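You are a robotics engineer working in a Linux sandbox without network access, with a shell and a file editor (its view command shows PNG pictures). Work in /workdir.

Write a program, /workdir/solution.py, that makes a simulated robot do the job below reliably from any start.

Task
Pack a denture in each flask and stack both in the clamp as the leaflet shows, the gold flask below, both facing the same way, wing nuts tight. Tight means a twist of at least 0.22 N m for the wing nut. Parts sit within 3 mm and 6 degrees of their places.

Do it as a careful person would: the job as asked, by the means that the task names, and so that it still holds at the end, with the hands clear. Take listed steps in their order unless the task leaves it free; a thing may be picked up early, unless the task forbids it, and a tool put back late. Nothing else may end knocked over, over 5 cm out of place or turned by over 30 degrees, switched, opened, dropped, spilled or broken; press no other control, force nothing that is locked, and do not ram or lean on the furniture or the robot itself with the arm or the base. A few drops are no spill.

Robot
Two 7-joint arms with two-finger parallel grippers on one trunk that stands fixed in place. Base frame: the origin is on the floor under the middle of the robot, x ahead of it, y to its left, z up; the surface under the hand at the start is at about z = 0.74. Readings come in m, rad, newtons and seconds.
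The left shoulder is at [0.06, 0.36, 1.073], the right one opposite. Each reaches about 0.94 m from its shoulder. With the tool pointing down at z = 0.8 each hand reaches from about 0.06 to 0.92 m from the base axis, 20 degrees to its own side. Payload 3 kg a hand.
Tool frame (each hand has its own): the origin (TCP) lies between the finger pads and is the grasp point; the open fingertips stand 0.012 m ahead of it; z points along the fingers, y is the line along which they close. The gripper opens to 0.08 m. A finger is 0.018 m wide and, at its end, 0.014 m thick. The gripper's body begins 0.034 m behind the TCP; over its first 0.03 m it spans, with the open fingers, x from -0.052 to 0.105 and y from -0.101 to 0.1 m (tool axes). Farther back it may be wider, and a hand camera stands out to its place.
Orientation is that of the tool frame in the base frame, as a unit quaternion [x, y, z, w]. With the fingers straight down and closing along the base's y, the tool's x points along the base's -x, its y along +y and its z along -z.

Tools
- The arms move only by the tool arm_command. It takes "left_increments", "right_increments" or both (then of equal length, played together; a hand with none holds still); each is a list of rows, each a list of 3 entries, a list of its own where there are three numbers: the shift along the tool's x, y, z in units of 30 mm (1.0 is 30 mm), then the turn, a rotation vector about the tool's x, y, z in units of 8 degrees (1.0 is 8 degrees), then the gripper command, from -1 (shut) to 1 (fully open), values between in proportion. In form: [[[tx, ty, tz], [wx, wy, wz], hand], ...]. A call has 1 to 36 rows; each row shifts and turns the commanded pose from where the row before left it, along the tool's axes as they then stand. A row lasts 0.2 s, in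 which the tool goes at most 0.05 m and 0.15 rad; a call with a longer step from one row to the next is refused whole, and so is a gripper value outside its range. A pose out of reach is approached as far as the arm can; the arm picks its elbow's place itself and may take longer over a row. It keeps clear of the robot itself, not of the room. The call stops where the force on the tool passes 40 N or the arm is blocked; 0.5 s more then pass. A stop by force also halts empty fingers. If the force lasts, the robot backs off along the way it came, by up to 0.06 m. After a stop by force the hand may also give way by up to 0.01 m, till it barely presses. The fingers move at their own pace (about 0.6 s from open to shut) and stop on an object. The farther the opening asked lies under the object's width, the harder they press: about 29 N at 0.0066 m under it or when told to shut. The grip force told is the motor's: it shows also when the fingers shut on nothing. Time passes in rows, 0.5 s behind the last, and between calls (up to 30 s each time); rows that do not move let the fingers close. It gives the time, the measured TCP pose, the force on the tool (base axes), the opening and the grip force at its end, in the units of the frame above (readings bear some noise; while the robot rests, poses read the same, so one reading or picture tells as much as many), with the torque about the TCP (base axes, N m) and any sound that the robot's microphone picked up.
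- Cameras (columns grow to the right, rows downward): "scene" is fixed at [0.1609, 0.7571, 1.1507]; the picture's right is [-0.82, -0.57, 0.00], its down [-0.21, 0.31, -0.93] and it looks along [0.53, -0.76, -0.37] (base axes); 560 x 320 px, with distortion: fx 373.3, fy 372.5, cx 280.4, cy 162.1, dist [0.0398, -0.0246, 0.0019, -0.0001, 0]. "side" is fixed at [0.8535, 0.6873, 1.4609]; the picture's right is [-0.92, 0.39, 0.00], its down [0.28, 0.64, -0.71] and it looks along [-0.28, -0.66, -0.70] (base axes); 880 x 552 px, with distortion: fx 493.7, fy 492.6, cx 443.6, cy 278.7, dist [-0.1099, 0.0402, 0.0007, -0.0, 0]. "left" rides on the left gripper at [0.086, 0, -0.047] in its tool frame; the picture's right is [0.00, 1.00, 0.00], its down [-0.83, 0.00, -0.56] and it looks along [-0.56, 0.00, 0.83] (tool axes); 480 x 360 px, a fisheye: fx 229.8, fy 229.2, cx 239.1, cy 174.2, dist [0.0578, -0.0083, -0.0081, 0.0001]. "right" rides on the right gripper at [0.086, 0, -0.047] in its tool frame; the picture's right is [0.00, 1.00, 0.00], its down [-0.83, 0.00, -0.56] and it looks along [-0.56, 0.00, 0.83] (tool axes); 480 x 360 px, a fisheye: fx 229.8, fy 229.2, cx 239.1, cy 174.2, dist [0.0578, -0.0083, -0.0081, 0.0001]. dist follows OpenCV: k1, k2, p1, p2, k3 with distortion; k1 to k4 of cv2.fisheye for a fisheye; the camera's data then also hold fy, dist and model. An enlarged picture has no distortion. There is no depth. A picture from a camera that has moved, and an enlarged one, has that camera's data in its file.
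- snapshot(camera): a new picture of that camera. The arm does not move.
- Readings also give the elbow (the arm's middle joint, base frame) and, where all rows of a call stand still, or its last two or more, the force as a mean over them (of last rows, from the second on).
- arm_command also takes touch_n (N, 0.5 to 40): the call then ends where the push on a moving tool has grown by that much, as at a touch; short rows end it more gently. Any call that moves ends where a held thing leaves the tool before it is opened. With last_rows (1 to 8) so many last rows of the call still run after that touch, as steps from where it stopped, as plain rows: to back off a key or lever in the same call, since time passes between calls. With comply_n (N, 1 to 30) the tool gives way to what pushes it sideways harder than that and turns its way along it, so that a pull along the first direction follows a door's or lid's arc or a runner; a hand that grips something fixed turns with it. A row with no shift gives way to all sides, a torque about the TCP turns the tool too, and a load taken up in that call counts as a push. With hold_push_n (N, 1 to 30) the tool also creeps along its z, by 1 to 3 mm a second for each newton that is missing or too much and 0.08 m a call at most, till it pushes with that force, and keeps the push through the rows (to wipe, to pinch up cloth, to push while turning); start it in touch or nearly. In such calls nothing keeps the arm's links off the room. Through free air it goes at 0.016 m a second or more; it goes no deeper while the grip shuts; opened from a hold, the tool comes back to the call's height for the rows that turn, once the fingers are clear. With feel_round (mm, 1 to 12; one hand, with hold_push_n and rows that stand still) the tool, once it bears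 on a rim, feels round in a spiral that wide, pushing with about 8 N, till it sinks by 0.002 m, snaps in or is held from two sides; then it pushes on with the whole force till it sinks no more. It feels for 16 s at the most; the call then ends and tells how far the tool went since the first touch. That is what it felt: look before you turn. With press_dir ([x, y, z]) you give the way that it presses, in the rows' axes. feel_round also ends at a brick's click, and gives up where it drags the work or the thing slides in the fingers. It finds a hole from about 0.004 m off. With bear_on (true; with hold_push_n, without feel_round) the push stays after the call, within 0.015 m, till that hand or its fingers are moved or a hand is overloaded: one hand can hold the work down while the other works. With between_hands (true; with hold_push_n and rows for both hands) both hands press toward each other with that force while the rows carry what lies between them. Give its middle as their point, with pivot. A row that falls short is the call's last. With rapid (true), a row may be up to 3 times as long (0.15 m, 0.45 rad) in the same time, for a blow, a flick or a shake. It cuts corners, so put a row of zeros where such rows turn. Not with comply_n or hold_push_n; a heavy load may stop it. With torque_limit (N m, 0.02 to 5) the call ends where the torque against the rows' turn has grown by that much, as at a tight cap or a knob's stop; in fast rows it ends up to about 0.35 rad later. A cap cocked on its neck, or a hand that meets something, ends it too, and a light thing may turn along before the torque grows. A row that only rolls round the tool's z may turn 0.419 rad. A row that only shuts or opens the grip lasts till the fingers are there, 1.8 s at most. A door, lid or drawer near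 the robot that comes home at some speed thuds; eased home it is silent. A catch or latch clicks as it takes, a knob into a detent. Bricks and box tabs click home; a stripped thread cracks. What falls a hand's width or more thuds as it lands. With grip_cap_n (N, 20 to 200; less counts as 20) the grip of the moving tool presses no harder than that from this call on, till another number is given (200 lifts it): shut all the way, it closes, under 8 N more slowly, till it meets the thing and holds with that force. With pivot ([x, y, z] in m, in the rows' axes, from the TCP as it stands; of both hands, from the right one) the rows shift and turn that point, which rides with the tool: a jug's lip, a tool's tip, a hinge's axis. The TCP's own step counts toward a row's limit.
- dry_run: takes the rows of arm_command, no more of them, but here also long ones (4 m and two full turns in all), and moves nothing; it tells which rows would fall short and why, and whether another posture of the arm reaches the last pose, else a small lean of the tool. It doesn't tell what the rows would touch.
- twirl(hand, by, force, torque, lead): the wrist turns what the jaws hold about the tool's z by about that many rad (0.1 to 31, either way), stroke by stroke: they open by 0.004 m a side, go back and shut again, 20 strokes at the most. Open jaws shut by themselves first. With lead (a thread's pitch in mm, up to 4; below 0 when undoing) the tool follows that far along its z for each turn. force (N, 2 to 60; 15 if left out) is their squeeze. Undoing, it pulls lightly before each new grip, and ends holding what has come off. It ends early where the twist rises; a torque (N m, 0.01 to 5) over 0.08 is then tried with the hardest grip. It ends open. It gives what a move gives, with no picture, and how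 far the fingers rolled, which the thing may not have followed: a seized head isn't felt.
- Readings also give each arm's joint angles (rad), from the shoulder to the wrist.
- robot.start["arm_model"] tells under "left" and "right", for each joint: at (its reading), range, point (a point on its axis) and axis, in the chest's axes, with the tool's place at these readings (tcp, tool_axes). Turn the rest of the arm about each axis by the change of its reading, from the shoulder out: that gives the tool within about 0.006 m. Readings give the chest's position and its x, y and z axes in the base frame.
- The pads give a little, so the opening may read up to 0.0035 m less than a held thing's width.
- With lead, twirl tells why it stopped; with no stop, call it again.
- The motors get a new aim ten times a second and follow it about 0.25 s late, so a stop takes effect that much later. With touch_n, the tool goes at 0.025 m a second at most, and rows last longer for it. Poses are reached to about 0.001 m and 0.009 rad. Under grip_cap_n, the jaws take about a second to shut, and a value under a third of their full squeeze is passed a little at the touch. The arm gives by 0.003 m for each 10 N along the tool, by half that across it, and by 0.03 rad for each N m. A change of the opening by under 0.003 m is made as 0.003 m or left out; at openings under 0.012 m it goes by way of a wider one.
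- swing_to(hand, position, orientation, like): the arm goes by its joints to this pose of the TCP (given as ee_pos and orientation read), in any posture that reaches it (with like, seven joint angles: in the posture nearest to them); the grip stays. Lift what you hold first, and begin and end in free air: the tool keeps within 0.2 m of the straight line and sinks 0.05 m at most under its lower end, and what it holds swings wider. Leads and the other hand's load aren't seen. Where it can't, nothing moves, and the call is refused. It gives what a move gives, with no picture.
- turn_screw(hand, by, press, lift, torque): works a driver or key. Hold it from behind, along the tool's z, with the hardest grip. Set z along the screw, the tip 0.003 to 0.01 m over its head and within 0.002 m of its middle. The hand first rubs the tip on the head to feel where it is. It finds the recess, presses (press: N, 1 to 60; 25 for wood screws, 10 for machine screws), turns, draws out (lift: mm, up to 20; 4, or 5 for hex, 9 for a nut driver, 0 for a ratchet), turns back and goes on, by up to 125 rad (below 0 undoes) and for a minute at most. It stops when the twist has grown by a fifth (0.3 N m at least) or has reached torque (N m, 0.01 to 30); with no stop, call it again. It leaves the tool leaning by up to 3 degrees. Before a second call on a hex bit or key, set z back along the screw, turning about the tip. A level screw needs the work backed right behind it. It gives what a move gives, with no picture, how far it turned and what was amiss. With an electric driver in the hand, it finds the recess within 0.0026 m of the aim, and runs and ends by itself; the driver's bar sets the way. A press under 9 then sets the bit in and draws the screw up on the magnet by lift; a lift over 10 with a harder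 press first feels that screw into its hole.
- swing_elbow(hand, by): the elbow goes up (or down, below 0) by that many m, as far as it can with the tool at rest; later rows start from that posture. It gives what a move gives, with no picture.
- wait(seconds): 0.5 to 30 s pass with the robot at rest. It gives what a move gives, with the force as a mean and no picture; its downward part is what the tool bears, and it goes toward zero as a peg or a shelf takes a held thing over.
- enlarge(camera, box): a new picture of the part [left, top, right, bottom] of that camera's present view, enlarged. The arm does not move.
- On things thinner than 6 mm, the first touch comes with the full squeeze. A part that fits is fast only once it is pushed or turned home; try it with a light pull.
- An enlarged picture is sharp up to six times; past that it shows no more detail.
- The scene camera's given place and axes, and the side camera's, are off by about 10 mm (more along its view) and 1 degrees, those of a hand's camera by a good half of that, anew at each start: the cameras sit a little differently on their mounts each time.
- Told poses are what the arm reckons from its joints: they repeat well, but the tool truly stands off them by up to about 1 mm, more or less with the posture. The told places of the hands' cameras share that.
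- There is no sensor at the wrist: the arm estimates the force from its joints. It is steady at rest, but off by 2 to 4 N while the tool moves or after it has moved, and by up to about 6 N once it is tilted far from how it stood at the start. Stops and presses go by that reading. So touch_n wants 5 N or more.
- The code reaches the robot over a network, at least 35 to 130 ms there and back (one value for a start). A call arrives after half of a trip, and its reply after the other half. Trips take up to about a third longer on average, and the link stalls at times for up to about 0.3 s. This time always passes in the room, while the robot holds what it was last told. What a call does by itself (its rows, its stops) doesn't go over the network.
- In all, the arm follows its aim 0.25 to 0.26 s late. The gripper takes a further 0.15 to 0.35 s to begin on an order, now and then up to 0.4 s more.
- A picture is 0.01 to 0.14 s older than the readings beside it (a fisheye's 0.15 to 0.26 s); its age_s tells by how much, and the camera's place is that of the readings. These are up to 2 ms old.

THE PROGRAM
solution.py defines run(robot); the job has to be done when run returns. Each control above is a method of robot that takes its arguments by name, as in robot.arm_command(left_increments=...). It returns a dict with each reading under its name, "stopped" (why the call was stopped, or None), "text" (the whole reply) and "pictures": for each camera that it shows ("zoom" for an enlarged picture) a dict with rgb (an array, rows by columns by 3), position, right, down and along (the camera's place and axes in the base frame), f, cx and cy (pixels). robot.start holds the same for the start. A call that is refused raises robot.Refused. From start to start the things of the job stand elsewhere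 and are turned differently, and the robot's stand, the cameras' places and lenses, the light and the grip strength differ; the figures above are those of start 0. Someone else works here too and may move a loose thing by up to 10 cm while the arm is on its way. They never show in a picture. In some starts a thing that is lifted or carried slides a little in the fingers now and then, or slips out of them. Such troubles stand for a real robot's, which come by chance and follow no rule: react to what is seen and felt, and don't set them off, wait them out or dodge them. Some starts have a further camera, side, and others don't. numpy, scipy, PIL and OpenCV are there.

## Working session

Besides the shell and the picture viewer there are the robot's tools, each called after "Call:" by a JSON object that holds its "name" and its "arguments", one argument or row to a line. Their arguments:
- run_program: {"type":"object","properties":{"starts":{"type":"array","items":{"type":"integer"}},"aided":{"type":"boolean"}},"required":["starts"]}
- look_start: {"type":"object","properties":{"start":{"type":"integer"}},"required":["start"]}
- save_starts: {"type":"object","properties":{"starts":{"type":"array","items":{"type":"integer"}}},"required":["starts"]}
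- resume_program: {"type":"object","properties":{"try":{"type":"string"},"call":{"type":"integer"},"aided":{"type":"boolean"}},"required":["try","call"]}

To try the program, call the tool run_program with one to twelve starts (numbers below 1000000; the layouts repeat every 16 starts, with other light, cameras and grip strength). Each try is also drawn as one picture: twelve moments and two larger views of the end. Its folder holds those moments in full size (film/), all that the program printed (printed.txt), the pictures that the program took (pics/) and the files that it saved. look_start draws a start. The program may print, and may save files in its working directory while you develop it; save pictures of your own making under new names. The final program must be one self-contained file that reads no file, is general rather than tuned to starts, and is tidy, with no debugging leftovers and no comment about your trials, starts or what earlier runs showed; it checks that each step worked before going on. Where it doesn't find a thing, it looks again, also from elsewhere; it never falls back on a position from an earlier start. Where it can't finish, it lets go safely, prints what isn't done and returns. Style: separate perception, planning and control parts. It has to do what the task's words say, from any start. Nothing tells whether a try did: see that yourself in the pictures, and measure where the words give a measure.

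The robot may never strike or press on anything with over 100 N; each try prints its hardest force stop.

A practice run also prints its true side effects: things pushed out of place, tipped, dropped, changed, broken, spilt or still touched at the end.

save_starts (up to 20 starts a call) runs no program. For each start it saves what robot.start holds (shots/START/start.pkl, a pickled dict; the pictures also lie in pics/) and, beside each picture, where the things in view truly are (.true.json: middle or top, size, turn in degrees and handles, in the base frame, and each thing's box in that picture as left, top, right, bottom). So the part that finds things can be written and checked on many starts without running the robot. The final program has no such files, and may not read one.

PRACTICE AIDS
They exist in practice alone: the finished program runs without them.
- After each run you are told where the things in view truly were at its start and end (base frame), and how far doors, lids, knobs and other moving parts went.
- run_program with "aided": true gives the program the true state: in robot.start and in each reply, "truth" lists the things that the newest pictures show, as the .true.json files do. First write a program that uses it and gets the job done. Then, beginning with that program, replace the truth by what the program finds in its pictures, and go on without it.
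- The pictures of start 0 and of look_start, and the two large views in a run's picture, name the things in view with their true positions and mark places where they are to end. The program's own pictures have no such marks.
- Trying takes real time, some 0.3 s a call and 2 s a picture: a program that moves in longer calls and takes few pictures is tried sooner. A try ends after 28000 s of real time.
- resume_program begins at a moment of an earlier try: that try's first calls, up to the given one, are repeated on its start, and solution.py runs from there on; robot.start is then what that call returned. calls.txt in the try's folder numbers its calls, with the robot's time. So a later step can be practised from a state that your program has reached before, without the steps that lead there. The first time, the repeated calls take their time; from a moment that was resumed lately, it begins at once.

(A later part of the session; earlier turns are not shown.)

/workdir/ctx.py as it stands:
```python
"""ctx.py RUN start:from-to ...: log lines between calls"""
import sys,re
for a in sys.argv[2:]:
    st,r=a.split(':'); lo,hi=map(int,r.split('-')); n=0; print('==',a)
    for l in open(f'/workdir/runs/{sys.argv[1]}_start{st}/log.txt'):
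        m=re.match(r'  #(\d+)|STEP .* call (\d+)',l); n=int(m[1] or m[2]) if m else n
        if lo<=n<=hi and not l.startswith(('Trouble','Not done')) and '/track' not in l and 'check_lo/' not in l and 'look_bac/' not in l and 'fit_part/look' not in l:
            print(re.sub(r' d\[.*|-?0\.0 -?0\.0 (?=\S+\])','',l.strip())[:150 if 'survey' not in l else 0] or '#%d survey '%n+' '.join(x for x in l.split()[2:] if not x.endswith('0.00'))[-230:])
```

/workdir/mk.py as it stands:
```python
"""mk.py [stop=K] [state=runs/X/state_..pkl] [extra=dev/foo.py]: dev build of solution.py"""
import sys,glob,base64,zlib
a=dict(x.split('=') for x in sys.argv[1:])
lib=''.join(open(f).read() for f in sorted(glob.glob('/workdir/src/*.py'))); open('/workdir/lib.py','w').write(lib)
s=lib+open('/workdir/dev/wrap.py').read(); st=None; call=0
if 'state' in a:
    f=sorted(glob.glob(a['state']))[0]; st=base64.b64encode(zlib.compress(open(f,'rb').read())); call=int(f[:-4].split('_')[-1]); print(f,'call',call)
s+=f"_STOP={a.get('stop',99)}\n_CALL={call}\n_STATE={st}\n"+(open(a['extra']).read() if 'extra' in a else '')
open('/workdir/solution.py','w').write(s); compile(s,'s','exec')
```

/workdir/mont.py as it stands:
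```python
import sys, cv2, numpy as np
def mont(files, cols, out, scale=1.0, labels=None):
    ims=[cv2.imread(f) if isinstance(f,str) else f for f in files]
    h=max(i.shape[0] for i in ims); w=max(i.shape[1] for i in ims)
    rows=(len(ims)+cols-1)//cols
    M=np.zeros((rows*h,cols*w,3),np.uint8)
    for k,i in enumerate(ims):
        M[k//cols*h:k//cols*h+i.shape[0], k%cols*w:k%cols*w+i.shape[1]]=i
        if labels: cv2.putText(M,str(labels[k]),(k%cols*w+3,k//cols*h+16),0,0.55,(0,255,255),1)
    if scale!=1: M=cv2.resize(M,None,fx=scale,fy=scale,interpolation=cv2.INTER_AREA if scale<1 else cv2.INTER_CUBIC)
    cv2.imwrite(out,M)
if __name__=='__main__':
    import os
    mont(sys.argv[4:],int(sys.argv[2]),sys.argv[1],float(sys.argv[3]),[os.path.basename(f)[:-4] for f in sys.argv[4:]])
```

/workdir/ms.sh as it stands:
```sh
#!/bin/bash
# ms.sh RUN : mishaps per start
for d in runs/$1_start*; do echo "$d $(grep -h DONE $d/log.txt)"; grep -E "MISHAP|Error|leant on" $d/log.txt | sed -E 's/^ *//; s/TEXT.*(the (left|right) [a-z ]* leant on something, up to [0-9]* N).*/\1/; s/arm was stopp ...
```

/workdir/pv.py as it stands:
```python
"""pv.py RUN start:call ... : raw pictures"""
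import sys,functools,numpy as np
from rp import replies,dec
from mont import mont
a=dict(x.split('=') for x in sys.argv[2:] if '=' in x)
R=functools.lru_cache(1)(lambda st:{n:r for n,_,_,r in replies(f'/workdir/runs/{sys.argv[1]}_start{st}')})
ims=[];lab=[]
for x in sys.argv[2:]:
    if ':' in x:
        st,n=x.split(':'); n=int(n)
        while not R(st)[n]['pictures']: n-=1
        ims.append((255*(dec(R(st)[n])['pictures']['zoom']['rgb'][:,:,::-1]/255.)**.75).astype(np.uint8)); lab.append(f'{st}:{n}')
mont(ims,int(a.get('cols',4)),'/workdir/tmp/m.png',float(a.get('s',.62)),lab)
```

Call:
{"name": "resume_program", "arguments": {
  "try": "037_start109",
  "call": 851
}}

```text
start 109: the program ran to its end; ended at 2200 s after 556 calls; force stops 0; side effects: none; picture: runs/040_start109/film.png
truly, at the start (base frame, m): flask clamp middle [0.651, 0.022, 0.843], turned -92.0 degrees; gold flask bottom middle [0.537, 0.201, 0.756], turned -99.0 degrees; knock-out disc middle [0.84, 0.316, 0.747], turned 51.0 degrees; plaster mould middle [0.523, 0.34, 0.754], turned 112.0 degrees; upper denture middle [0.798, 0.156, 0.748], turned -82.0 degrees; gold flask top middle [0.711, 0.173, 0.758], turned -89.0 degrees; gold flask lid middle [0.7, 0.299, 0.749], turned 116.0 degrees; silver flask bottom middle [0.511, -0.171, 0.756], turned 139.0 degrees; knock-out disc middle [0.843, -0.274, 0.747], turned 75.0 degrees; plaster mould middle [0.556, -0.319, 0.754], turned 97.0 degrees; upper denture middle [0.809, -0.175, 0.748], turned 141.0 degrees; silver flask top middle [0.691, -0.156, 0.758], turned -119.0 degrees; silver flask lid middle [0.672, -0.364, 0.749], turned -107.0 degrees; pressure bar middle [0.747, 0.015, 0.746], turned -90.0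 degrees; red spring middle [0.855, 0.081, 0.761], turned -90.0 degrees; thick washer middle [0.793, 0.08, 0.751], turned 81.0 degrees
truly, at the end (base frame, m): flask clamp middle [0.651, 0.021, 0.843], turned -92.0 degrees; gold flask bottom middle [0.651, 0.021, 0.77], turned -92.0 degrees; knock-out disc middle [0.652, 0.021, 0.769], turned 18.0 degrees; plaster mould middle [0.651, 0.021, 0.781], turned -92.0 degrees; upper denture middle [0.652, 0.021, 0.795], turned -92.0 degrees; gold flask top middle [0.652, 0.021, 0.799], turned -92.0 degrees; gold flask lid middle [0.652, 0.021, 0.82], turned -92.0 degrees; silver flask bottom middle [0.652, 0.021, 0.838], turned -92.0 degrees; knock-out disc middle [0.652, 0.02, 0.837], turned 118.0 degrees; plaster mould middle [0.652, 0.02, 0.849], turned -92.0 degrees; upper denture middle [0.654, 0.02, 0.863], turned -92.0 degrees; silver flask top middle [0.652, 0.02, 0.867], turned -92.0 degrees; silver flask lid middle [0.651, 0.02, 0.888], turned -92.0 degrees; pressure bar middle [0.651, 0.021, 0.895], turned 88.0 degrees; red spring middle [0.649, -0.042, 0.912], turned -12.0 degrees; thick washer middle [0.649, -0.041, 0.927], turned -8.0 degrees
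DONE t=2200 cpu=104 mishaps 3
```

```bash
cd /workdir && export OMP_NUM_THREADS=1; ./ms.sh 040; python mk.py && cp lib.py tmp/lib_041.py && awk 'length>130{print FILENAME": "FNR": "length}' lib.py; python -m pyflakes lib.py 2>&1 | head
```

```text
runs/040_start109 DONE t=2200 cpu=104 mishaps 3
   no way to take the wing nut: #856 #935 #1013
python3.13: No module named pyflakes
```

Call:
{"name": "run_program", "arguments": {
  "starts": [112,113,114,115,116,117,118,119,120,125,127,124]
}}

```text
start 112: the program ran to its end; ended at 1811 s after 1138 calls; force stops 0; side effects: none; picture: runs/041_start112/film.png
truly, at the start (base frame, m): flask clamp middle [0.586, 0.057, 0.843], turned 84.0 degrees; gold flask bottom middle [0.439, 0.233, 0.756], turned 153.0 degrees; knock-out disc middle [0.812, 0.337, 0.747], turned 4.0 degrees; plaster mould middle [0.502, 0.373, 0.754], turned 21.0 degrees; upper denture middle [0.774, 0.228, 0.748], turned -136.0 degrees; gold flask top middle [0.657, 0.233, 0.758], turned -95.0 degrees; gold flask lid middle [0.688, 0.35, 0.749], turned -92.0 degrees; silver flask bottom middle [0.442, -0.052, 0.756], turned -81.0 degrees; knock-out disc middle [0.76, -0.261, 0.747], turned -63.0 degrees; plaster mould middle [0.478, -0.219, 0.754], turned -45.0 degrees; upper denture middle [0.78, -0.113, 0.748], turned -83.0 degrees; silver flask top middle [0.689, -0.121, 0.758], turned -85.0 degrees; silver flask lid middle [0.649, -0.299, 0.749], turned 94.0 degrees; pressure bar middle [0.689, 0.084, 0.746], turned -91.0 degrees; red spring middle [0.775, 0.136, 0.761], turned -177.0 degrees; thick washer middle [0.735, 0.051, 0.743], turned -135.0 degrees
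truly, at the end (base frame, m): flask clamp middle [0.586, 0.057, 0.843], turned 84.0 degrees; gold flask bottom middle [0.587, 0.056, 0.77], turned 84.0 degrees; knock-out disc middle [0.587, 0.056, 0.769], turned 44.0 degrees; plaster mould middle [0.587, 0.056, 0.781], turned 84.0 degrees; upper denture middle [0.586, 0.056, 0.795], turned 84.0 degrees; gold flask top middle [0.587, 0.057, 0.799], turned 84.0 degrees; gold flask lid middle [0.587, 0.056, 0.82], turned 84.0 degrees; silver flask bottom middle [0.588, 0.056, 0.838], turned 84.0 degrees; knock-out disc middle [0.588, 0.056, 0.837], turned -48.0 degrees; plaster mould middle [0.587, 0.056, 0.849], turned 84.0 degrees; upper denture middle [0.586, 0.056, 0.863], turned 83.0 degrees; silver flask top middle [0.588, 0.056, 0.867], turned 84.0 degrees; silver flask lid middle [0.587, 0.056, 0.888], turned 84.0 degrees; pressure bar middle [0.587, 0.056, 0.895], turned -96.0 degrees; red spring middle [0.579, -0.005, 0.912], turned 133.0 degrees; thick washer middle [0.58, -0.005, 0.927], turned 179.0 degrees
Both flasks are packed and clamped, and the wing nuts are tight.

start 113: the program ran to its end; ended at 1832 s after 1214 calls; force stops 0; side effects: none; picture: runs/041_start113/film.png
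truly, at the start (base frame, m): flask clamp middle [0.594, 0.011, 0.843], turned -94.0 degrees; gold flask bottom middle [0.459, 0.148, 0.756], turned -94.0 degrees; knock-out disc middle [0.783, 0.154, 0.747], turned 22.0 degrees; plaster mould middle [0.486, 0.332, 0.754], turned -72.0 degrees; upper denture middle [0.83, 0.344, 0.748], turned 9.0 degrees; gold flask top middle [0.669, 0.177, 0.758], turned -90.0 degrees; gold flask lid middle [0.656, 0.294, 0.749], turned 168.0 degrees; silver flask bottom middle [0.438, 0.024, 0.756], turned -67.0 degrees; knock-out disc middle [0.606, -0.211, 0.747], turned -130.0 degrees; plaster mould middle [0.451, -0.135, 0.754], turned -82.0 degrees; upper denture middle [0.762, -0.154, 0.748], turned 170.0 degrees; silver flask top middle [0.485, -0.298, 0.758], turned -101.0 degrees; silver flask lid middle [0.734, -0.402, 0.749], turned -91.0 degrees; pressure bar middle [0.697, 0.015, 0.746], turned -90.0 degrees; red spring middle [0.521, -0.121, 0.751], turned -159.0 degrees; thick washer middle [0.523, -0.195, 0.743], turned -50.0 degrees
truly, at the end (base frame, m): flask clamp middle [0.599, 0.007, 0.843], turned -98.0 degrees; gold flask bottom middle [0.599, 0.007, 0.77], turned -98.0 degrees; knock-out disc middle [0.599, 0.008, 0.769], turned -118.0 degrees; plaster mould middle [0.599, 0.007, 0.781], turned -98.0 degrees; upper denture middle [0.599, 0.007, 0.795], turned -98.0 degrees; gold flask top middle [0.598, 0.008, 0.799], turned -98.0 degrees; gold flask lid middle [0.598, 0.008, 0.82], turned -98.0 degrees; silver flask bottom middle [0.598, 0.008, 0.838], turned -99.0 degrees; knock-out disc middle [0.598, 0.009, 0.837], turned -169.0 degrees; plaster mould middle [0.598, 0.009, 0.849], turned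 -99.0 degrees; upper denture middle [0.599, 0.009, 0.863], turned -99.0 degrees; silver flask top middle [0.599, 0.008, 0.867], turned -98.0 degrees; silver flask lid middle [0.599, 0.008, 0.888], turned -98.0 degrees; pressure bar middle [0.599, 0.007, 0.895], turned -98.0 degrees; red spring middle [0.591, -0.054, 0.912], turned -155.0 degrees; thick washer middle [0.591, -0.054, 0.927], turned -41.0 degrees
Both flasks are packed and clamped, and the wing nuts are tight.

start 114: the program ran to its end; ended at 1668 s after 1120 calls; force stops 0; side effects: none; picture: runs/041_start114/film.png
truly, at the start (base frame, m): flask clamp middle [0.494, 0.015, 0.843], turned 171.0 degrees; gold flask bottom middle [0.449, 0.182, 0.756], turned -87.0 degrees; knock-out disc middle [0.77, 0.287, 0.747], turned -113.0 degrees; plaster mould middle [0.45, 0.402, 0.754], turned -39.0 degrees; upper denture middle [0.768, 0.211, 0.748], turned 1.0 degrees; gold flask top middle [0.6, 0.24, 0.758], turned -93.0 degrees; gold flask lid middle [0.676, 0.361, 0.749], turned -85.0 degrees; silver flask bottom middle [0.422, -0.127, 0.756], turned -46.0 degrees; knock-out disc middle [0.588, -0.144, 0.747], turned 178.0 degrees; plaster mould middle [0.552, -0.251, 0.754], turned -112.0 degrees; upper denture middle [0.77, -0.111, 0.748], turned -101.0 degrees; silver flask top middle [0.675, -0.093, 0.758], turned -98.0 degrees; silver flask lid middle [0.757, -0.31, 0.749], turned 159.0 degrees; pressure bar middle [0.697, 0.065, 0.746], turned -90.0 degrees; red spring middle [0.784, 0.342, 0.751], turned -9.0 degrees; thick washer middle [0.748, 0.277, 0.747], turned 169.0 degrees
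truly, at the end (base frame, m): flask clamp middle [0.494, 0.015, 0.843], turned 171.0 degrees; gold flask bottom middle [0.494, 0.015, 0.77], turned -9.0 degrees; knock-out disc middle [0.495, 0.015, 0.769], turned 61.0 degrees; plaster mould middle [0.495, 0.015, 0.781], turned -9.0 degrees; upper denture middle [0.495, 0.016, 0.795], turned -9.0 degrees; gold flask top middle [0.494, 0.014, 0.799], turned -9.0 degrees; gold flask lid middle [0.494, 0.015, 0.82], turned -9.0 degrees; silver flask bottom middle [0.494, 0.015, 0.838], turned -8.0 degrees; knock-out disc middle [0.494, 0.015, 0.837], turned 112.0 degrees; plaster mould middle [0.494, 0.015, 0.849], turned -8.0 degrees; upper denture middle [0.494, 0.016, 0.863], turned -8.0 degrees; silver flask top middle [0.494, 0.015, 0.867], turned -8.0 degrees; silver flask lid middle [0.494, 0.016, 0.888], turned -8.0 degrees; pressure bar middle [0.494, 0.015, 0.895], turned -9.0 degrees; red spring middle [0.555, 0.006, 0.912], turned -16.0 degrees; thick washer middle [0.433, 0.025, 0.927], turned 137.0 degrees
Both flasks are packed and clamped, and the wing nuts are tight.

start 115: the program ran to its end; ended at 2376 s after 1758 calls; force stops 0; side effects: none; picture: runs/041_start115/film.png
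truly, at the start (base frame, m): flask clamp middle [0.511, 0.094, 0.843], turned -4.0 degrees; gold flask bottom middle [0.393, 0.23, 0.756], turned -30.0 degrees; knock-out disc middle [0.794, 0.323, 0.747], turned -10.0 degrees; plaster mould middle [0.566, 0.397, 0.754], turned 64.0 degrees; upper denture middle [0.799, 0.225, 0.748], turned -89.0 degrees; gold flask top middle [0.668, 0.228, 0.758], turned -87.0 degrees; gold flask lid middle [0.544, 0.254, 0.749], turned 49.0 degrees; silver flask bottom middle [0.503, -0.066, 0.756], turned 110.0 degrees; knock-out disc middle [0.525, -0.298, 0.747], turned 123.0 degrees; plaster mould middle [0.384, -0.238, 0.754], turned 39.0 degrees; upper denture middle [0.791, -0.148, 0.748], turned -21.0 degrees; silver flask top middle [0.661, -0.102, 0.758], turned -103.0 degrees; silver flask lid middle [0.679, -0.265, 0.749], turned -100.0 degrees; pressure bar middle [0.697, 0.065, 0.746], turned -90.0 degrees; red spring middle [0.617, -0.016, 0.751], turned 33.0 degrees; thick washer middle [0.665, 0.325, 0.743], turned 107.0 degrees
truly, at the end (base frame, m): flask clamp middle [0.511, 0.093, 0.843], turned -5.0 degrees; gold flask bottom middle [0.511, 0.094, 0.77], turned -5.0 degrees; knock-out disc middle [0.511, 0.094, 0.769], turned 180.0 degrees; plaster mould middle [0.511, 0.094, 0.781], turned -5.0 degrees; upper denture middle [0.511, 0.094, 0.795], turned -5.0 degrees; gold flask top middle [0.51, 0.094, 0.799], turned -5.0 degrees; gold flask lid middle [0.51, 0.094, 0.82], turned -5.0 degrees; silver flask bottom middle [0.51, 0.094, 0.838], turned -5.0 degrees; knock-out disc middle [0.509, 0.094, 0.837], turned 59.0 degrees; plaster mould middle [0.509, 0.094, 0.849], turned -5.0 degrees;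 upper denture middle [0.509, 0.096, 0.863], turned -5.0 degrees; silver flask top middle [0.51, 0.094, 0.867], turned -5.0 degrees; silver flask lid middle [0.511, 0.094, 0.888], turned -4.0 degrees; pressure bar middle [0.511, 0.094, 0.896], turned -5.0 degrees; red spring middle [0.45, 0.099, 0.913], turned 17.0 degrees; thick washer middle [0.574, 0.088, 0.927], turned -148.0 degrees
Not done: fit the wing nut, tighten the wing nuts.

start 116: the program ran to its end; ended at 1907 s after 1221 calls; force stops 0; side effects: none; picture: runs/041_start116/film.png
truly, at the start (base frame, m): flask clamp middle [0.609, 0.057, 0.843], turned -90.0 degrees; gold flask bottom middle [0.429, 0.184, 0.756], turned 75.0 degrees; knock-out disc middle [0.781, 0.338, 0.747], turned 115.0 degrees; plaster mould middle [0.398, 0.322, 0.754], turned -36.0 degrees; upper denture middle [0.551, 0.323, 0.748], turned -20.0 degrees; gold flask top middle [0.742, 0.23, 0.758], turned -76.0 degrees; gold flask lid middle [0.684, 0.362, 0.749], turned -85.0 degrees; silver flask bottom middle [0.556, -0.14, 0.756], turned 168.0 degrees; knock-out disc middle [0.773, -0.19, 0.747], turned -80.0 degrees; plaster mould middle [0.521, -0.277, 0.754], turned -131.0 degrees; upper denture middle [0.625, -0.322, 0.748], turned 84.0 degrees; silver flask top middle [0.675, -0.104, 0.758], turned -91.0 degrees; silver flask lid middle [0.669, -0.219, 0.749], turned -90.0 degrees; pressure bar middle [0.704, 0.05, 0.746], turned -92.0 degrees; red spring middle [0.777, 0.417, 0.751], turned -71.0 degrees; thick washer middle [0.79, -0.175, 0.747], turned 130.0 degrees
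truly, at the end (base frame, m): flask clamp middle [0.61, 0.057, 0.843], turned -90.0 degrees; gold flask bottom middle [0.61, 0.057, 0.77], turned 89.0 degrees; knock-out disc middle [0.61, 0.057, 0.769], turned -6.0 degrees; plaster mould middle [0.61, 0.057, 0.781], turned 89.0 degrees; upper denture middle [0.61, 0.057, 0.795], turned 89.0 degrees; gold flask top middle [0.61, 0.057, 0.799], turned 89.0 degrees; gold flask lid middle [0.61, 0.057, 0.82], turned 89.0 degrees; silver flask bottom middle [0.609, 0.057, 0.838], turned 89.0 degrees; knock-out disc middle [0.61, 0.057, 0.837], turned -109.0 degrees; plaster mould middle [0.609, 0.057, 0.849], turned 88.0 degrees; upper denture middle [0.608, 0.057, 0.863], turned 88.0 degrees; silver flask top middle [0.609, 0.057, 0.867], turned 89.0 degrees; silver flask lid middle [0.61, 0.057, 0.888], turned 88.0 degrees; pressure bar middle [0.61, 0.057, 0.895], turned -90.0 degrees; red spring middle [0.61, -0.005, 0.912], turned -134.0 degrees; thick washer middle [0.609, -0.005, 0.927], turned -77.0 degrees
Both flasks are packed and clamped, and the wing nuts are tight.

start 117: the program ran to its end; ended at 1872 s after 1244 calls; force stops 1, the hardest at 40 N; side effects: none; picture: runs/041_start117/film.png
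truly, at the start (base frame, m): flask clamp middle [0.595, -0.035, 0.843], turned -90.0 degrees; gold flask bottom middle [0.554, 0.119, 0.756], turned 167.0 degrees; knock-out disc middle [0.815, 0.329, 0.747], turned -127.0 degrees; plaster mould middle [0.415, 0.229, 0.754], turned 10.0 degrees; upper denture middle [0.763, 0.218, 0.748], turned 170.0 degrees; gold flask top middle [0.669, 0.127, 0.758], turned -90.0 degrees; gold flask lid middle [0.596, 0.267, 0.749], turned 4.0 degrees; silver flask bottom middle [0.464, -0.172, 0.756], turned -80.0 degrees; knock-out disc middle [0.809, -0.301, 0.747], turned -112.0 degrees; plaster mould middle [0.49, -0.307, 0.754], turned -140.0 degrees; upper denture middle [0.7, -0.242, 0.748], turned -158.0 degrees; silver flask top middle [0.435, -0.046, 0.758], turned -6.0 degrees; silver flask lid middle [0.612, -0.351, 0.749], turned -7.0 degrees; pressure bar middle [0.692, -0.058, 0.746], turned 86.0 degrees; red spring middle [0.751, 0.131, 0.751], turned -120.0 degrees; thick washer middle [0.831, -0.3, 0.747], turned -122.0 degrees
truly, at the end (base frame, m): flask clamp middle [0.595, -0.035, 0.843], turned -90.0 degrees; gold flask bottom middle [0.596, -0.035, 0.77], turned 90.0 degrees; knock-out disc middle [0.596, -0.035, 0.769], turned 103.0 degrees; plaster mould middle [0.596, -0.036, 0.781], turned 90.0 degrees; upper denture middle [0.595, -0.036, 0.795], turned 90.0 degrees; gold flask top middle [0.596, -0.035, 0.799], turned 90.0 degrees; gold flask lid middle [0.595, -0.035, 0.82], turned 90.0 degrees; silver flask bottom middle [0.595, -0.036, 0.838], turned 91.0 degrees; knock-out disc middle [0.595, -0.036, 0.837], turned -80.0 degrees; plaster mould middle [0.595, -0.036, 0.848], turned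 91.0 degrees; upper denture middle [0.595, -0.035, 0.863], turned 91.0 degrees; silver flask top middle [0.595, -0.035, 0.866], turned 91.0 degrees; silver flask lid middle [0.595, -0.035, 0.888], turned 91.0 degrees; pressure bar middle [0.595, -0.035, 0.895], turned -90.0 degrees; red spring middle [0.595, -0.096, 0.912], turned -122.0 degrees; thick washer middle [0.595, -0.097, 0.927], turned 121.0 degrees
Both flasks are packed and clamped, and the wing nuts are tight.

start 118: the program ran to its end; ended at 1724 s after 1128 calls; force stops 0; side effects: none; picture: runs/041_start118/film.png
truly, at the start (base frame, m): flask clamp middle [0.591, 0.075, 0.843], turned -92.0 degrees; gold flask bottom middle [0.453, 0.243, 0.756], turned -39.0 degrees; knock-out disc middle [0.747, 0.35, 0.747], turned 107.0 degrees; plaster mould middle [0.485, 0.382, 0.754], turned -53.0 degrees; upper denture middle [0.681, 0.216, 0.748], turned -74.0 degrees; gold flask top middle [0.457, 0.059, 0.758], turned 87.0 degrees; gold flask lid middle [0.64, 0.327, 0.749], turned 21.0 degrees; silver flask bottom middle [0.429, -0.063, 0.756], turned 12.0 degrees; knock-out disc middle [0.658, -0.366, 0.747], turned -45.0 degrees; plaster mould middle [0.503, -0.278, 0.754], turned 159.0 degrees; upper denture middle [0.586, -0.088, 0.748], turned -60.0 degrees; silver flask top middle [0.697, -0.1, 0.758], turned 73.0 degrees; silver flask lid middle [0.669, -0.219, 0.749], turned -90.0 degrees; pressure bar middle [0.702, 0.066, 0.746], turned -94.0 degrees; red spring middle [0.77, 0.232, 0.751], turned -45.0 degrees; thick washer middle [0.795, -0.023, 0.75], turned 42.0 degrees
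truly, at the end (base frame, m): flask clamp middle [0.591, 0.075, 0.843], turned -92.0 degrees; gold flask bottom middle [0.591, 0.075, 0.77], turned -92.0 degrees; knock-out disc middle [0.592, 0.075, 0.769], turned -75.0 degrees; plaster mould middle [0.592, 0.075, 0.781], turned -92.0 degrees; upper denture middle [0.592, 0.075, 0.795], turned -92.0 degrees; gold flask top middle [0.592, 0.075, 0.799], turned -91.0 degrees; gold flask lid middle [0.592, 0.075, 0.82], turned -91.0 degrees; silver flask bottom middle [0.592, 0.075, 0.838], turned -91.0 degrees; knock-out disc middle [0.591, 0.075, 0.837], turned -76.0 degrees; plaster mould middle [0.592, 0.075, 0.849], turned -91.0 degrees; upper denture middle [0.594, 0.075, 0.863], turned -91.0 degrees; silver flask top middle [0.591, 0.074, 0.866], turned -91.0 degrees; silver flask lid middle [0.591, 0.074, 0.888], turned -91.0 degrees; pressure bar middle [0.591, 0.075, 0.895], turned -92.0 degrees; red spring middle [0.593, 0.136, 0.912], turned -43.0 degrees; thick washer middle [0.593, 0.136, 0.927], turned 2.0 degrees
Both flasks are packed and clamped, and the wing nuts are tight.

start 119: the program ran to its end; ended at 2149 s after 1349 calls; force stops 0; side effects: none; picture: runs/041_start119/film.png
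truly, at the start (base frame, m): flask clamp middle [0.599, 0.012, 0.843], turned -93.0 degrees; gold flask bottom middle [0.55, 0.198, 0.756], turned -121.0 degrees; knock-out disc middle [0.577, 0.315, 0.747], turned 60.0 degrees; plaster mould middle [0.468, 0.35, 0.754], turned -126.0 degrees; upper denture middle [0.838, 0.369, 0.748], turned -99.0 degrees; gold flask top middle [0.668, 0.168, 0.758], turned -89.0 degrees; gold flask lid middle [0.677, 0.278, 0.749], turned -92.0 degrees; silver flask bottom middle [0.42, -0.068, 0.756], turned 173.0 degrees; knock-out disc middle [0.594, -0.265, 0.747], turned -13.0 degrees; plaster mould middle [0.488, -0.253, 0.754], turned -115.0 degrees; upper denture middle [0.724, -0.159, 0.748], turned 96.0 degrees; silver flask top middle [0.841, -0.334, 0.758], turned 119.0 degrees; silver flask lid middle [0.679, -0.402, 0.749], turned -50.0 degrees; pressure bar middle [0.7, -0.021, 0.746], turned -94.0 degrees; red spring middle [0.792, 0.163, 0.751], turned 126.0 degrees; thick washer middle [0.803, 0.101, 0.751], turned -136.0 degrees
truly, at the end (base frame, m): flask clamp middle [0.599, 0.012, 0.843], turned -93.0 degrees; gold flask bottom middle [0.6, 0.012, 0.77], turned 87.0 degrees; knock-out disc middle [0.6, 0.012, 0.769], turned -123.0 degrees; plaster mould middle [0.6, 0.012, 0.781], turned 87.0 degrees; upper denture middle [0.6, 0.012, 0.795], turned 87.0 degrees; gold flask top middle [0.6, 0.012, 0.799], turned 87.0 degrees; gold flask lid middle [0.6, 0.012, 0.82], turned 87.0 degrees; silver flask bottom middle [0.601, 0.012, 0.838], turned 87.0 degrees; knock-out disc middle [0.601, 0.012, 0.837], turned -45.0 degrees; plaster mould middle [0.601, 0.013, 0.849], turned 87.0 degrees; upper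 denture middle [0.6, 0.013, 0.863], turned 88.0 degrees; silver flask top middle [0.6, 0.012, 0.867], turned 87.0 degrees; silver flask lid middle [0.6, 0.012, 0.888], turned 87.0 degrees; pressure bar middle [0.6, 0.012, 0.895], turned -93.0 degrees; red spring middle [0.596, -0.05, 0.912], turned 137.0 degrees; thick washer middle [0.603, 0.074, 0.927], turned 83.0 degrees
Both flasks are packed and clamped, and the wing nuts are tight.

start 120: the program ran to its end; ended at 1743 s after 1125 calls; force stops 0; side effects: none; picture: runs/041_start120/film.png
truly, at the start (base frame, m): flask clamp middle [0.577, -0.002, 0.843], turned 1.0 degrees; gold flask bottom middle [0.527, 0.143, 0.756], turned -91.0 degrees; knock-out disc middle [0.827, 0.234, 0.747], turned -110.0 degrees; plaster mould middle [0.575, 0.276, 0.754], turned -162.0 degrees; upper denture middle [0.826, 0.161, 0.748], turned -99.0 degrees; gold flask top middle [0.682, 0.14, 0.758], turned -91.0 degrees; gold flask lid middle [0.735, 0.258, 0.749], turned -88.0 degrees; silver flask bottom middle [0.473, -0.14, 0.756], turned 44.0 degrees; knock-out disc middle [0.722, -0.355, 0.747], turned -90.0 degrees; plaster mould middle [0.52, -0.31, 0.754], turned -28.0 degrees; upper denture middle [0.846, -0.193, 0.748], turned -98.0 degrees; silver flask top middle [0.71, -0.185, 0.758], turned 171.0 degrees; silver flask lid middle [0.827, -0.413, 0.749], turned 42.0 degrees; pressure bar middle [0.732, -0.032, 0.746], turned -104.0 degrees; red spring middle [0.817, -0.1, 0.761], turned -60.0 degrees; thick washer middle [0.573, -0.119, 0.743], turned 71.0 degrees
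truly, at the end (base frame, m): flask clamp middle [0.577, -0.002, 0.843], turned 1.0 degrees; gold flask bottom middle [0.576, -0.002, 0.77], turned 1.0 degrees; knock-out disc middle [0.577, -0.001, 0.769], turned 77.0 degrees; plaster mould middle [0.577, -0.001, 0.781], turned 1.0 degrees; upper denture middle [0.577, 0.0, 0.795], turned 1.0 degrees; gold flask top middle [0.576, -0.002, 0.799], turned 1.0 degrees; gold flask lid middle [0.576, -0.001, 0.82], turned 1.0 degrees; silver flask bottom middle [0.576, -0.001, 0.838], turned 2.0 degrees; knock-out disc middle [0.577, -0.001, 0.837], turned -43.0 degrees; plaster mould middle [0.577, -0.001, 0.848], turned 2.0 degrees; upper denture middle [0.577, 0.001, 0.863], turned 2.0 degrees; silver flask top middle [0.577, -0.001, 0.866], turned 2.0 degrees; silver flask lid middle [0.577, -0.001, 0.888], turned 2.0 degrees; pressure bar middle [0.577, -0.001, 0.895], turned -179.0 degrees; red spring middle [0.638, -0.001, 0.912], turned -15.0 degrees; thick washer middle [0.515, -0.002, 0.927], turned 160.0 degrees
Both flasks are packed and clamped, and the wing nuts are tight.

start 125: the program ran to its end; ended at 2223 s after 1353 calls; force stops 0; side effects: none; picture: runs/041_start125/film.png
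truly, at the start (base frame, m): flask clamp middle [0.651, 0.022, 0.843], turned -92.0 degrees; gold flask bottom middle [0.537, 0.201, 0.756], turned -99.0 degrees; knock-out disc middle [0.84, 0.316, 0.747], turned 51.0 degrees; plaster mould middle [0.523, 0.34, 0.754], turned 112.0 degrees; upper denture middle [0.798, 0.156, 0.748], turned -82.0 degrees; gold flask top middle [0.711, 0.173, 0.758], turned -89.0 degrees; gold flask lid middle [0.7, 0.299, 0.749], turned 116.0 degrees; silver flask bottom middle [0.511, -0.171, 0.756], turned 139.0 degrees; knock-out disc middle [0.843, -0.274, 0.747], turned 75.0 degrees; plaster mould middle [0.556, -0.319, 0.754], turned 97.0 degrees; upper denture middle [0.809, -0.175, 0.748], turned 141.0 degrees; silver flask top middle [0.691, -0.156, 0.758], turned -119.0 degrees; silver flask lid middle [0.672, -0.364, 0.749], turned -107.0 degrees; pressure bar middle [0.747, 0.015, 0.746], turned -90.0 degrees; red spring middle [0.855, 0.081, 0.761], turned -90.0 degrees; thick washer middle [0.793, 0.08, 0.751], turned 81.0 degrees
truly, at the end (base frame, m): flask clamp middle [0.651, 0.022, 0.843], turned -92.0 degrees; gold flask bottom middle [0.651, 0.021, 0.77], turned -92.0 degrees; knock-out disc middle [0.652, 0.021, 0.769], turned 93.0 degrees; plaster mould middle [0.651, 0.021, 0.781], turned -92.0 degrees; upper denture middle [0.652, 0.021, 0.795], turned -92.0 degrees; gold flask top middle [0.651, 0.021, 0.799], turned -93.0 degrees; gold flask lid middle [0.651, 0.021, 0.82], turned -93.0 degrees; silver flask bottom middle [0.651, 0.021, 0.838], turned -93.0 degrees; knock-out disc middle [0.651, 0.021, 0.837], turned -48.0 degrees; plaster mould middle [0.651, 0.02, 0.849], turned -93.0 degrees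; upper denture middle [0.652, 0.02, 0.863], turned -93.0 degrees; silver flask top middle [0.652, 0.021, 0.866], turned -93.0 degrees; silver flask lid middle [0.651, 0.021, 0.888], turned -94.0 degrees; pressure bar middle [0.651, 0.021, 0.895], turned 88.0 degrees; red spring middle [0.648, -0.04, 0.912], turned 122.0 degrees; thick washer middle [0.653, 0.083, 0.927], turned -176.0 degrees
Both flasks are packed and clamped, and the wing nuts are tight.

start 127: the program ran to its end; ended at 2460 s after 1544 calls; force stops 0; side effects: none; picture: runs/041_start127/film.png
truly, at the start (base frame, m): flask clamp middle [0.649, 0.022, 0.843], turned -97.0 degrees; gold flask bottom middle [0.511, 0.034, 0.756], turned -59.0 degrees; knock-out disc middle [0.842, 0.222, 0.747], turned 93.0 degrees; plaster mould middle [0.459, 0.223, 0.754], turned -156.0 degrees; upper denture middle [0.591, 0.236, 0.748], turned 12.0 degrees; gold flask top middle [0.723, 0.175, 0.758], turned -93.0 degrees; gold flask lid middle [0.76, 0.31, 0.749], turned -96.0 degrees; silver flask bottom middle [0.554, -0.144, 0.756], turned -89.0 degrees; knock-out disc middle [0.805, -0.301, 0.747], turned 56.0 degrees; plaster mould middle [0.566, -0.302, 0.754], turned 107.0 degrees; upper denture middle [0.815, -0.198, 0.748], turned 87.0 degrees; silver flask top middle [0.681, -0.169, 0.758], turned -109.0 degrees; silver flask lid middle [0.692, -0.347, 0.749], turned 116.0 degrees; pressure bar middle [0.756, 0.013, 0.746], turned -91.0 degrees; red spring middle [0.783, -0.137, 0.751], turned -135.0 degrees; thick washer middle [0.885, 0.275, 0.743], turned -172.0 degrees
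truly, at the end (base frame, m): flask clamp middle [0.655, 0.026, 0.843], turned -91.0 degrees; gold flask bottom middle [0.655, 0.025, 0.77], turned -92.0 degrees; knock-out disc middle [0.655, 0.025, 0.769], turned -124.0 degrees; plaster mould middle [0.655, 0.025, 0.781], turned -92.0 degrees; upper denture middle [0.656, 0.025, 0.795], turned -92.0 degrees; gold flask top middle [0.655, 0.025, 0.799], turned -92.0 degrees; gold flask lid middle [0.655, 0.025, 0.82], turned -92.0 degrees; silver flask bottom middle [0.655, 0.025, 0.838], turned -92.0 degrees; knock-out disc middle [0.655, 0.025, 0.837], turned 12.0 degrees; plaster mould middle [0.655, 0.025, 0.848], turned -92.0 degrees; upper denture middle [0.656, 0.025, 0.863], turned -92.0 degrees; silver flask top middle [0.655, 0.025, 0.866], turned -92.0 degrees; silver flask lid middle [0.655, 0.025, 0.888], turned -92.0 degrees; pressure bar middle [0.655, 0.025, 0.895], turned -91.0 degrees; red spring middle [0.656, 0.087, 0.912], turned -153.0 degrees; thick washer middle [0.656, 0.087, 0.927], turned -15.0 degrees
Both flasks are packed and clamped, and the wing nuts are tight.

start 124: the program ran to its end; ended at 1778 s after 1162 calls; force stops 0; side effects: none; picture: runs/041_start124/film.png
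truly, at the start (base frame, m): flask clamp middle [0.607, 0.075, 0.843], turned -90.0 degrees; gold flask bottom middle [0.467, 0.249, 0.756], turned -107.0 degrees; knock-out disc middle [0.826, 0.342, 0.747], turned 96.0 degrees; plaster mould middle [0.459, 0.372, 0.754], turned 80.0 degrees; upper denture middle [0.744, 0.232, 0.748], turned -71.0 degrees; gold flask top middle [0.651, 0.222, 0.758], turned -90.0 degrees; gold flask lid middle [0.668, 0.358, 0.749], turned -91.0 degrees; silver flask bottom middle [0.402, -0.05, 0.756], turned -18.0 degrees; knock-out disc middle [0.733, -0.255, 0.747], turned -20.0 degrees; plaster mould middle [0.471, -0.219, 0.754], turned -177.0 degrees; upper denture middle [0.775, -0.148, 0.748], turned -106.0 degrees; silver flask top middle [0.572, -0.08, 0.758], turned -107.0 degrees; silver flask lid middle [0.626, -0.299, 0.749], turned -168.0 degrees; pressure bar middle [0.707, 0.07, 0.746], turned -87.0 degrees; red spring middle [0.815, 0.397, 0.751], turned 20.0 degrees; thick washer middle [0.483, 0.064, 0.743], turned -2.0 degrees
truly, at the end (base frame, m): flask clamp middle [0.607, 0.075, 0.843], turned -90.0 degrees; gold flask bottom middle [0.607, 0.075, 0.77], turned 90.0 degrees; knock-out disc middle [0.608, 0.074, 0.769], turned -16.0 degrees; plaster mould middle [0.608, 0.075, 0.781], turned 90.0 degrees; upper denture middle [0.607, 0.075, 0.795], turned 90.0 degrees; gold flask top middle [0.608, 0.075, 0.799], turned 91.0 degrees; gold flask lid middle [0.608, 0.075, 0.82], turned 91.0 degrees; silver flask bottom middle [0.608, 0.075, 0.838], turned 91.0 degrees; knock-out disc middle [0.609, 0.074, 0.837], turned 108.0 degrees; plaster mould middle [0.608, 0.075, 0.849], turned 91.0 degrees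; upper denture middle [0.608, 0.075, 0.863], turned 91.0 degrees; silver flask top middle [0.608, 0.074, 0.866], turned 91.0 degrees; silver flask lid middle [0.608, 0.074, 0.888], turned 91.0 degrees; pressure bar middle [0.608, 0.074, 0.895], turned 89.0 degrees; red spring middle [0.608, 0.136, 0.912], turned 156.0 degrees; thick washer middle [0.607, 0.012, 0.927], turned 54.0 degrees
Both flasks are packed and clamped, and the wing nuts are tight.
```

```bash
cd /workdir && export OMP_NUM_THREADS=1; ./ms.sh 041; grep -n "STEP 1[78]" runs/041_start115/log.txt | head -4
```

```text
runs/041_start112 DONE t=1808 cpu=297 mishaps 1
   the plaster mould isn't where it was: #169
runs/041_start113 DONE t=1828 cpu=258 mishaps 2
   the right forearm leant on something, up to 25 N: #642
   the right forearm leant on something, up to 43 N: #643
   the right 1 (right hand): the arm was blocked (forearm on something outside); the commanded : #643
   the right forearm leant on something, up to 10 N: #644
   the post isn't where it was: #705
runs/041_start114 DONE t=1665 cpu=270 mishaps 1
   the flask bottom isn't where it was: #102
runs/041_start115 
   the flask bottom can't be made out in the fingers: #109 #112
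   the plaster mould slipped out of the fingers: #210
   the knock-out disc slipped out of the fingers: #385
   the wing nut slipped out of the fingers: #729
   something is in the way of the wing nut: #881
   the wing nut slipped out of the fingers: #936
   no wing nut in sight: #1035 #1117 #1199 #1277 #1355 #1437 #1519 #1601 #1679 #1757
runs/041_start116 DONE t=1903 cpu=359 mishaps 2
   the denture slipped out of the fingers: #204
   the flask lid slipped out of the fingers: #408
runs/041_start117 DONE t=1869 cpu=287 mishaps 5
   the fingers missed the plaster mould: #166
   the flask lid slipped out of the fingers: #284
   the flask bottom slipped out of the fingers: #336
   no washer in sight: #711
   the wing nut isn't where it was: #884
runs/041_start118 DONE t=1719 cpu=283 mishaps 2
   the plaster mould slipped out of the fingers: #177
   the denture isn't where it was: #411
runs/041_start119 DONE t=2144 cpu=385 mishaps 4
   the pressure bar isn't where it was: #506
   something is in the way of the washer: #752
   the wing nut doesn't show in its seat: #827
   the right forearm leant on something, up to 13 N: #923
   something is in the way of the wing nut: #923
runs/041_start120 DONE t=1740 cpu=195 mishaps 3
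   the knock-out disc slipped out of the fingers: #165
   the plaster mould slipped out of the fingers: #432
   the washer slipped out of the fingers: #742
runs/041_start124 DONE t=1774 cpu=259 mishaps 1
   the knock-out disc isn't where it was: #136
   the left wrist leant on something, up to 6 N: #630
runs/041_start125 DONE t=2218 cpu=651 mishaps 2
   the fingers missed the plaster mould: #387
   no washer in sight: #883
runs/041_start127 DONE t=2456 cpu=503 mishaps 7
   the knock-out disc won't go home: #165
   the flask lid slipped out of the fingers: #316
   the fingers missed the knock-out disc: #396
   the denture slipped out of the fingers: #562
   the flask lid slipped out of the fingers: #689
   no spring in sight: #903
   the wing nut isn't on its post: #1381
514:STEP 17 wing nut call 712 t=1032 cpu=152
534:STEP 17 wing nut call 810 t=1135 cpu=182
571:STEP 18 wing nut call 868 t=1245 cpu=186
583:STEP 18 wing nut call 888 t=1294 cpu=213
```

```bash
cd /workdir && export OMP_NUM_THREADS=1 && python ctx.py 041 115:920-1040 113:625-650 119:915-925 124:622-632 | cut -c1-260; python pv.py 041 115:933 115:942 115:940 115:946 s=.6
```

```text
== 115:920-1040
#920 => track 0.80* 0.81 [392.3 -58.1 740.6|89.3]
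#922 => track 0.82* 0.82 [392.1 -58.6 740.6|89.4]
#925 open_to 0.0 gap 16.0 N 36 F[-2. -1.  1.] [392.6 -58.5 752.6|-0.0 -0.2 -89.4]
#928 => check_lo 0.29 0.37* [0.1 0.3 14.4|4.8 0.8 1.1]
#929 => check_lo 0.29 0.37 0.48 0.62* [4.3 -0.4 20.5|-4.0 1.9 -0.2]
#935 => track 0.75* 0.39 [450.2 99.5 946.8|179.9]
#936 STOP stopped in row 3 (right hand): the held thing left the tool; the commanded pose is now the measured one
#936 MISHAP the wing nut slipped out of the fingers
#937 open_to 8.0 gap 8.0 N 0 F[-2. -2. -0.] [452.0 98.8 975.4|4.1 2.1 -0.1]
#944 fit_anyh/fit NUT 0.21 [446.9 102.8 935.9|32.5]
#944 fit_anyh/fit NUT 0.30 [446.1 119.8 956.8|-1.5 -53.6 175.4]
#948 fit_anyh/fit NUT 0.35 [449.0 98.8 750.7|99.9]
#948 fit_anyh/fit NUT 0.36 [448.9 96.5 748.2|2.7 11.1 93.0]
#1022 survey pring(574,89)0.95 spring(450,100)0.94 washer(573,89)0.67 washer(450,99)0.78 nut(574,89)0.80 board(784,65)0.88 nut(666,446)0.36 nut(449,99)0.79 board(822,65)0.39 board(889,60)0.50 board(891,8)0.46 board(892,127)0.41 nut(862,28)0.37
STEP 18 wing nut call 1022 t=1477 cpu=276
#1027 fit_anyh/fit NUT 0.20 [669.1 450.0 740.6|-2.2]
#1027 fit_anyh/fit NUT 0.31 [665.4 446.3 763.2|23.5 -0.4 -105.8]
#1031 fit_anyh/fit NUT 0.31 [448.9 99.3 748.1|102.6]
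#1031 fit_anyh/fit NUT 0.30 [447.4 98.9 766.3|2.3 2.4 -97.3]
#1035 fit_anyh/fit NUT 0.24 [870.6 32.6 754.4|45.7]
#1035 fit_anyh/fit NUT 0.32 [864.1 39.5 767.2|9.5 -55.3 170.2]
#1035 MISHAP no wing nut in sight
== 113:625-650
#625 => check_lo 0.88* 0.88 [1.1 0.1 12.1|0.1 0.3 -90.2]
#625 => check_lo 0.88* 0.88 [1.1 0.1 12.1|0.1 0.3 -90.2]
#627 lower 1.3 F[-5.2 -1.6  4.7]
#628 open_to 30.0 gap 30.1 N 0 F[-4. -0. -1.] [590.1 -49.1 937.3|-0.4 -0.1 -105.1]
#632 => look_bac 0.52 0.85* 0.85 [590.0 -50.3 925.0|15.8]
STEP 16 washer call 632 t=847 cpu=159
#637 fit_anyh/fit WASHER 0.46 [744.4 -23.0 745.1|1.9]
#637 fit_anyh/fit WASHER 0.75 [747.4 -23.5 748.6|-44.1 1.7 3.6]
pick washer [747.3 -23.7 748.8|-44.1 1.7 -2.3] right lean 0 cost 13.0 ((0, 0, 3.5), 90) -> [3.8 0.0 13.3|43.9 0.0 0.0]
#639 => track 0.83* 0.78 [745.8 -24.8 750.5|-45.4 -0.1 -3.5]
#641 => track 0.63* 0.23 [747.5 -23.8 751.3|-49.5 -3.2 -1.4]
#642 TEXT "urn about the tool's z of: [1.92, -4.538]\nthe right forearm leant on something, up to 25 N\nchest position: [0.0001, 0.0002, 1.073]\nchest
#643 STOP stopped in row 1 (right hand): the arm was blocked (forearm on something outside); the commanded pose is now t
#643 TEXT "urn about the tool's z of: [1.92, -4.538]\nthe right forearm leant on something, up to 43 N\nchest position: [0.0002, 0.0, 1.073]\nchest ax
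#643 MISHAP the right arm was stopped: stopped in row 1 (right hand): the arm was blocked (forearm on something outside); the commanded pose is now th
#644 TEXT "rn about the tool's z of: [1.745, -4.363]\nthe right forearm leant on something, up to 10 N\nchest position: [0.0001, -0.0001, 1.073]\nches
#648 fit_anyh/fit WASHER 0.46 [742.8 -24.5 748.8|-2.8]
#648 fit_anyh/fit WASHER 0.67 [745.9 -24.4 752.8|-45.7 -0.9 0.9]
STEP 16 washer call 648 t=874 cpu=170
== 119:915-925
#916 fit_anyh/fit NUT 0.53 [751.6 -47.2 750.3|148.9]
pick wing nut [751.1 -47.4 750.1|148.9] right lean 0 cost 2.7 ((0, 0, 16.5), 0) -> [0.0 0.0 21.3|90.0]
#919 => track 0.87* 0.87 [750.4 -47.3 749.9|148.7]
#921 => track 0.83* 0.82 [750.3 -47.5 750.8|149.1]
#923 TEXT "rn about the tool's z of: [2.967, -3.316]\nthe right forearm leant on something, up to 13 N\nchest position: [-0.0, -0.0, 1.0728]\nchest ax
#923 MISHAP something is in the way of the wing nut
#924 TEXT ' [[1.0, 0.0, -0.0001], [0.0, 1.0, 0.0], [0.0001, 0.0, 1.0]]\nheard: thud'
== 124:622-632
#623 => track 0.98* 0.98 [707.4 69.4 740.4|93.0]
#625 => track 0.97* 0.96 [708.0 70.2 740.4|92.7]
#628 open_to 0.0 gap 40.0 N 37 F[ 0.  3. -1.] [704.8 135.6 754.8|2.0 -43.9 -92.6]
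#630 TEXT " turn about the tool's z of: [5.411, -1.396]\nthe left wrist leant on something, up to 6 N\nchest position: [-0.0001, -0.0001, 1.0731]\nche
#631 open_to 50.0 gap 50.0 N 0 F[-0.  2. -3.] [697.6 296.6 756.5|1.9 -43.6 -92.4]
```

View /workdir/runs/041_start115/film.png

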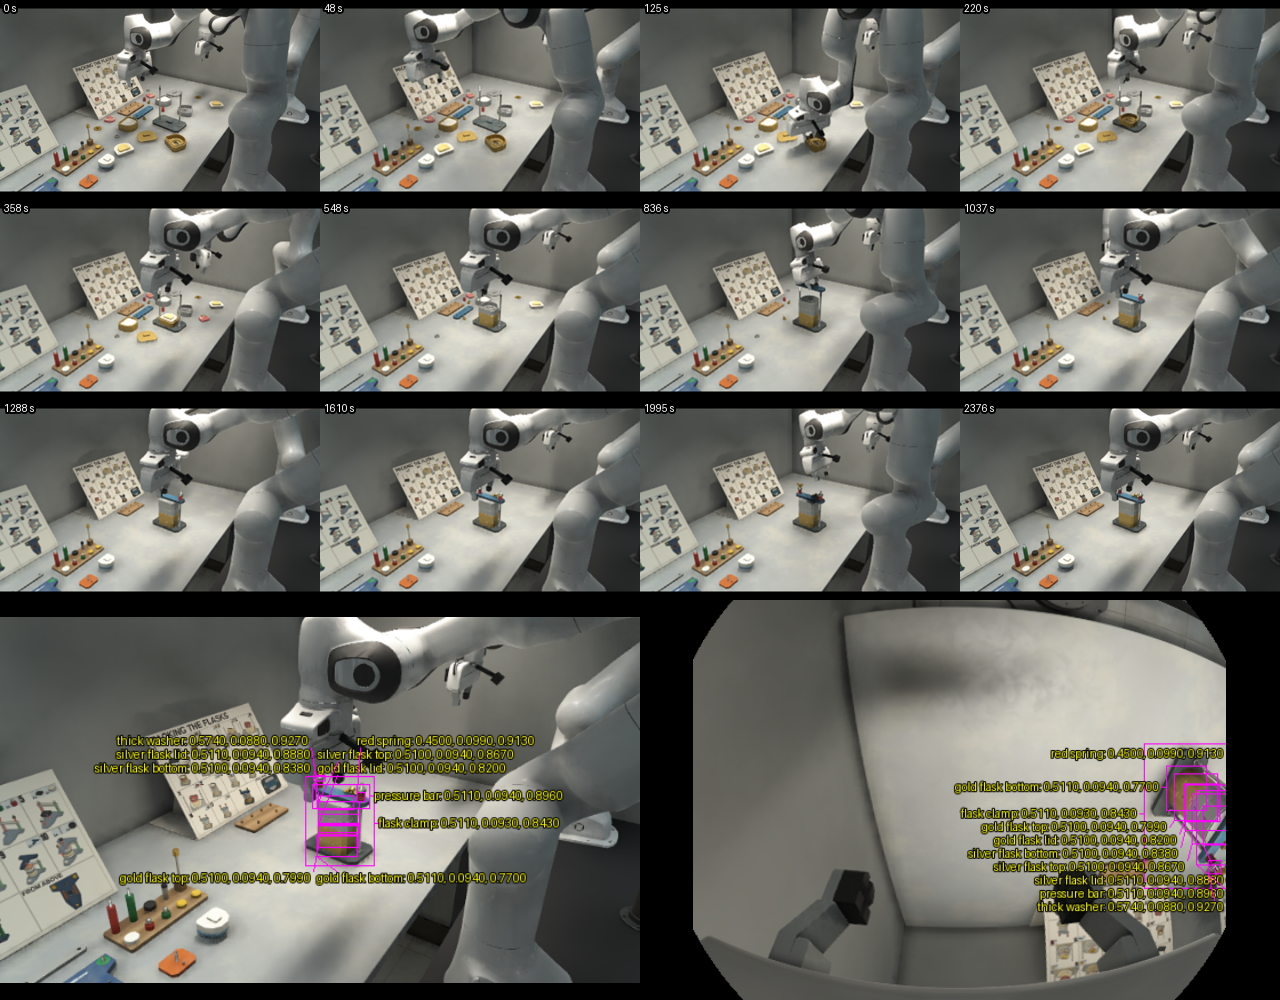

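View /workdir/tmp/m.png

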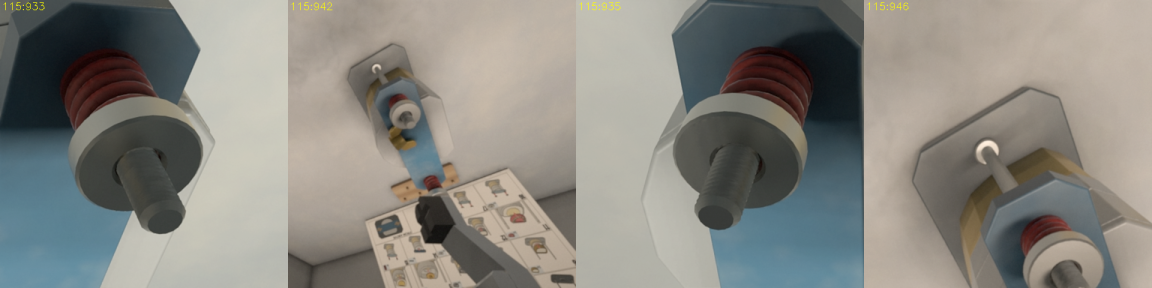

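```bash
cd /workdir && cat > solution.py <<'E'
def run(robot):
    for c in ("scene", "side", "left", "right"):
        try: robot.snapshot(camera=c)
        except Exception as e: print(e)
E
sed -n '930,940p' runs/041_start115/calls.txt | cut -c1-200
```

```text
930 1387.0 s arm_command
931 1390.0 s swing_to
932 1390.9 s arm_command
933 1391.0 s enlarge
934 1392.2 s arm_command
935 1392.3 s enlarge
936 1394.5 s arm_command
937 1396.0 s arm_command
938 1396.8 s arm_command
939 1399.2 s swing_to
940 1401.2 s swing_to
```

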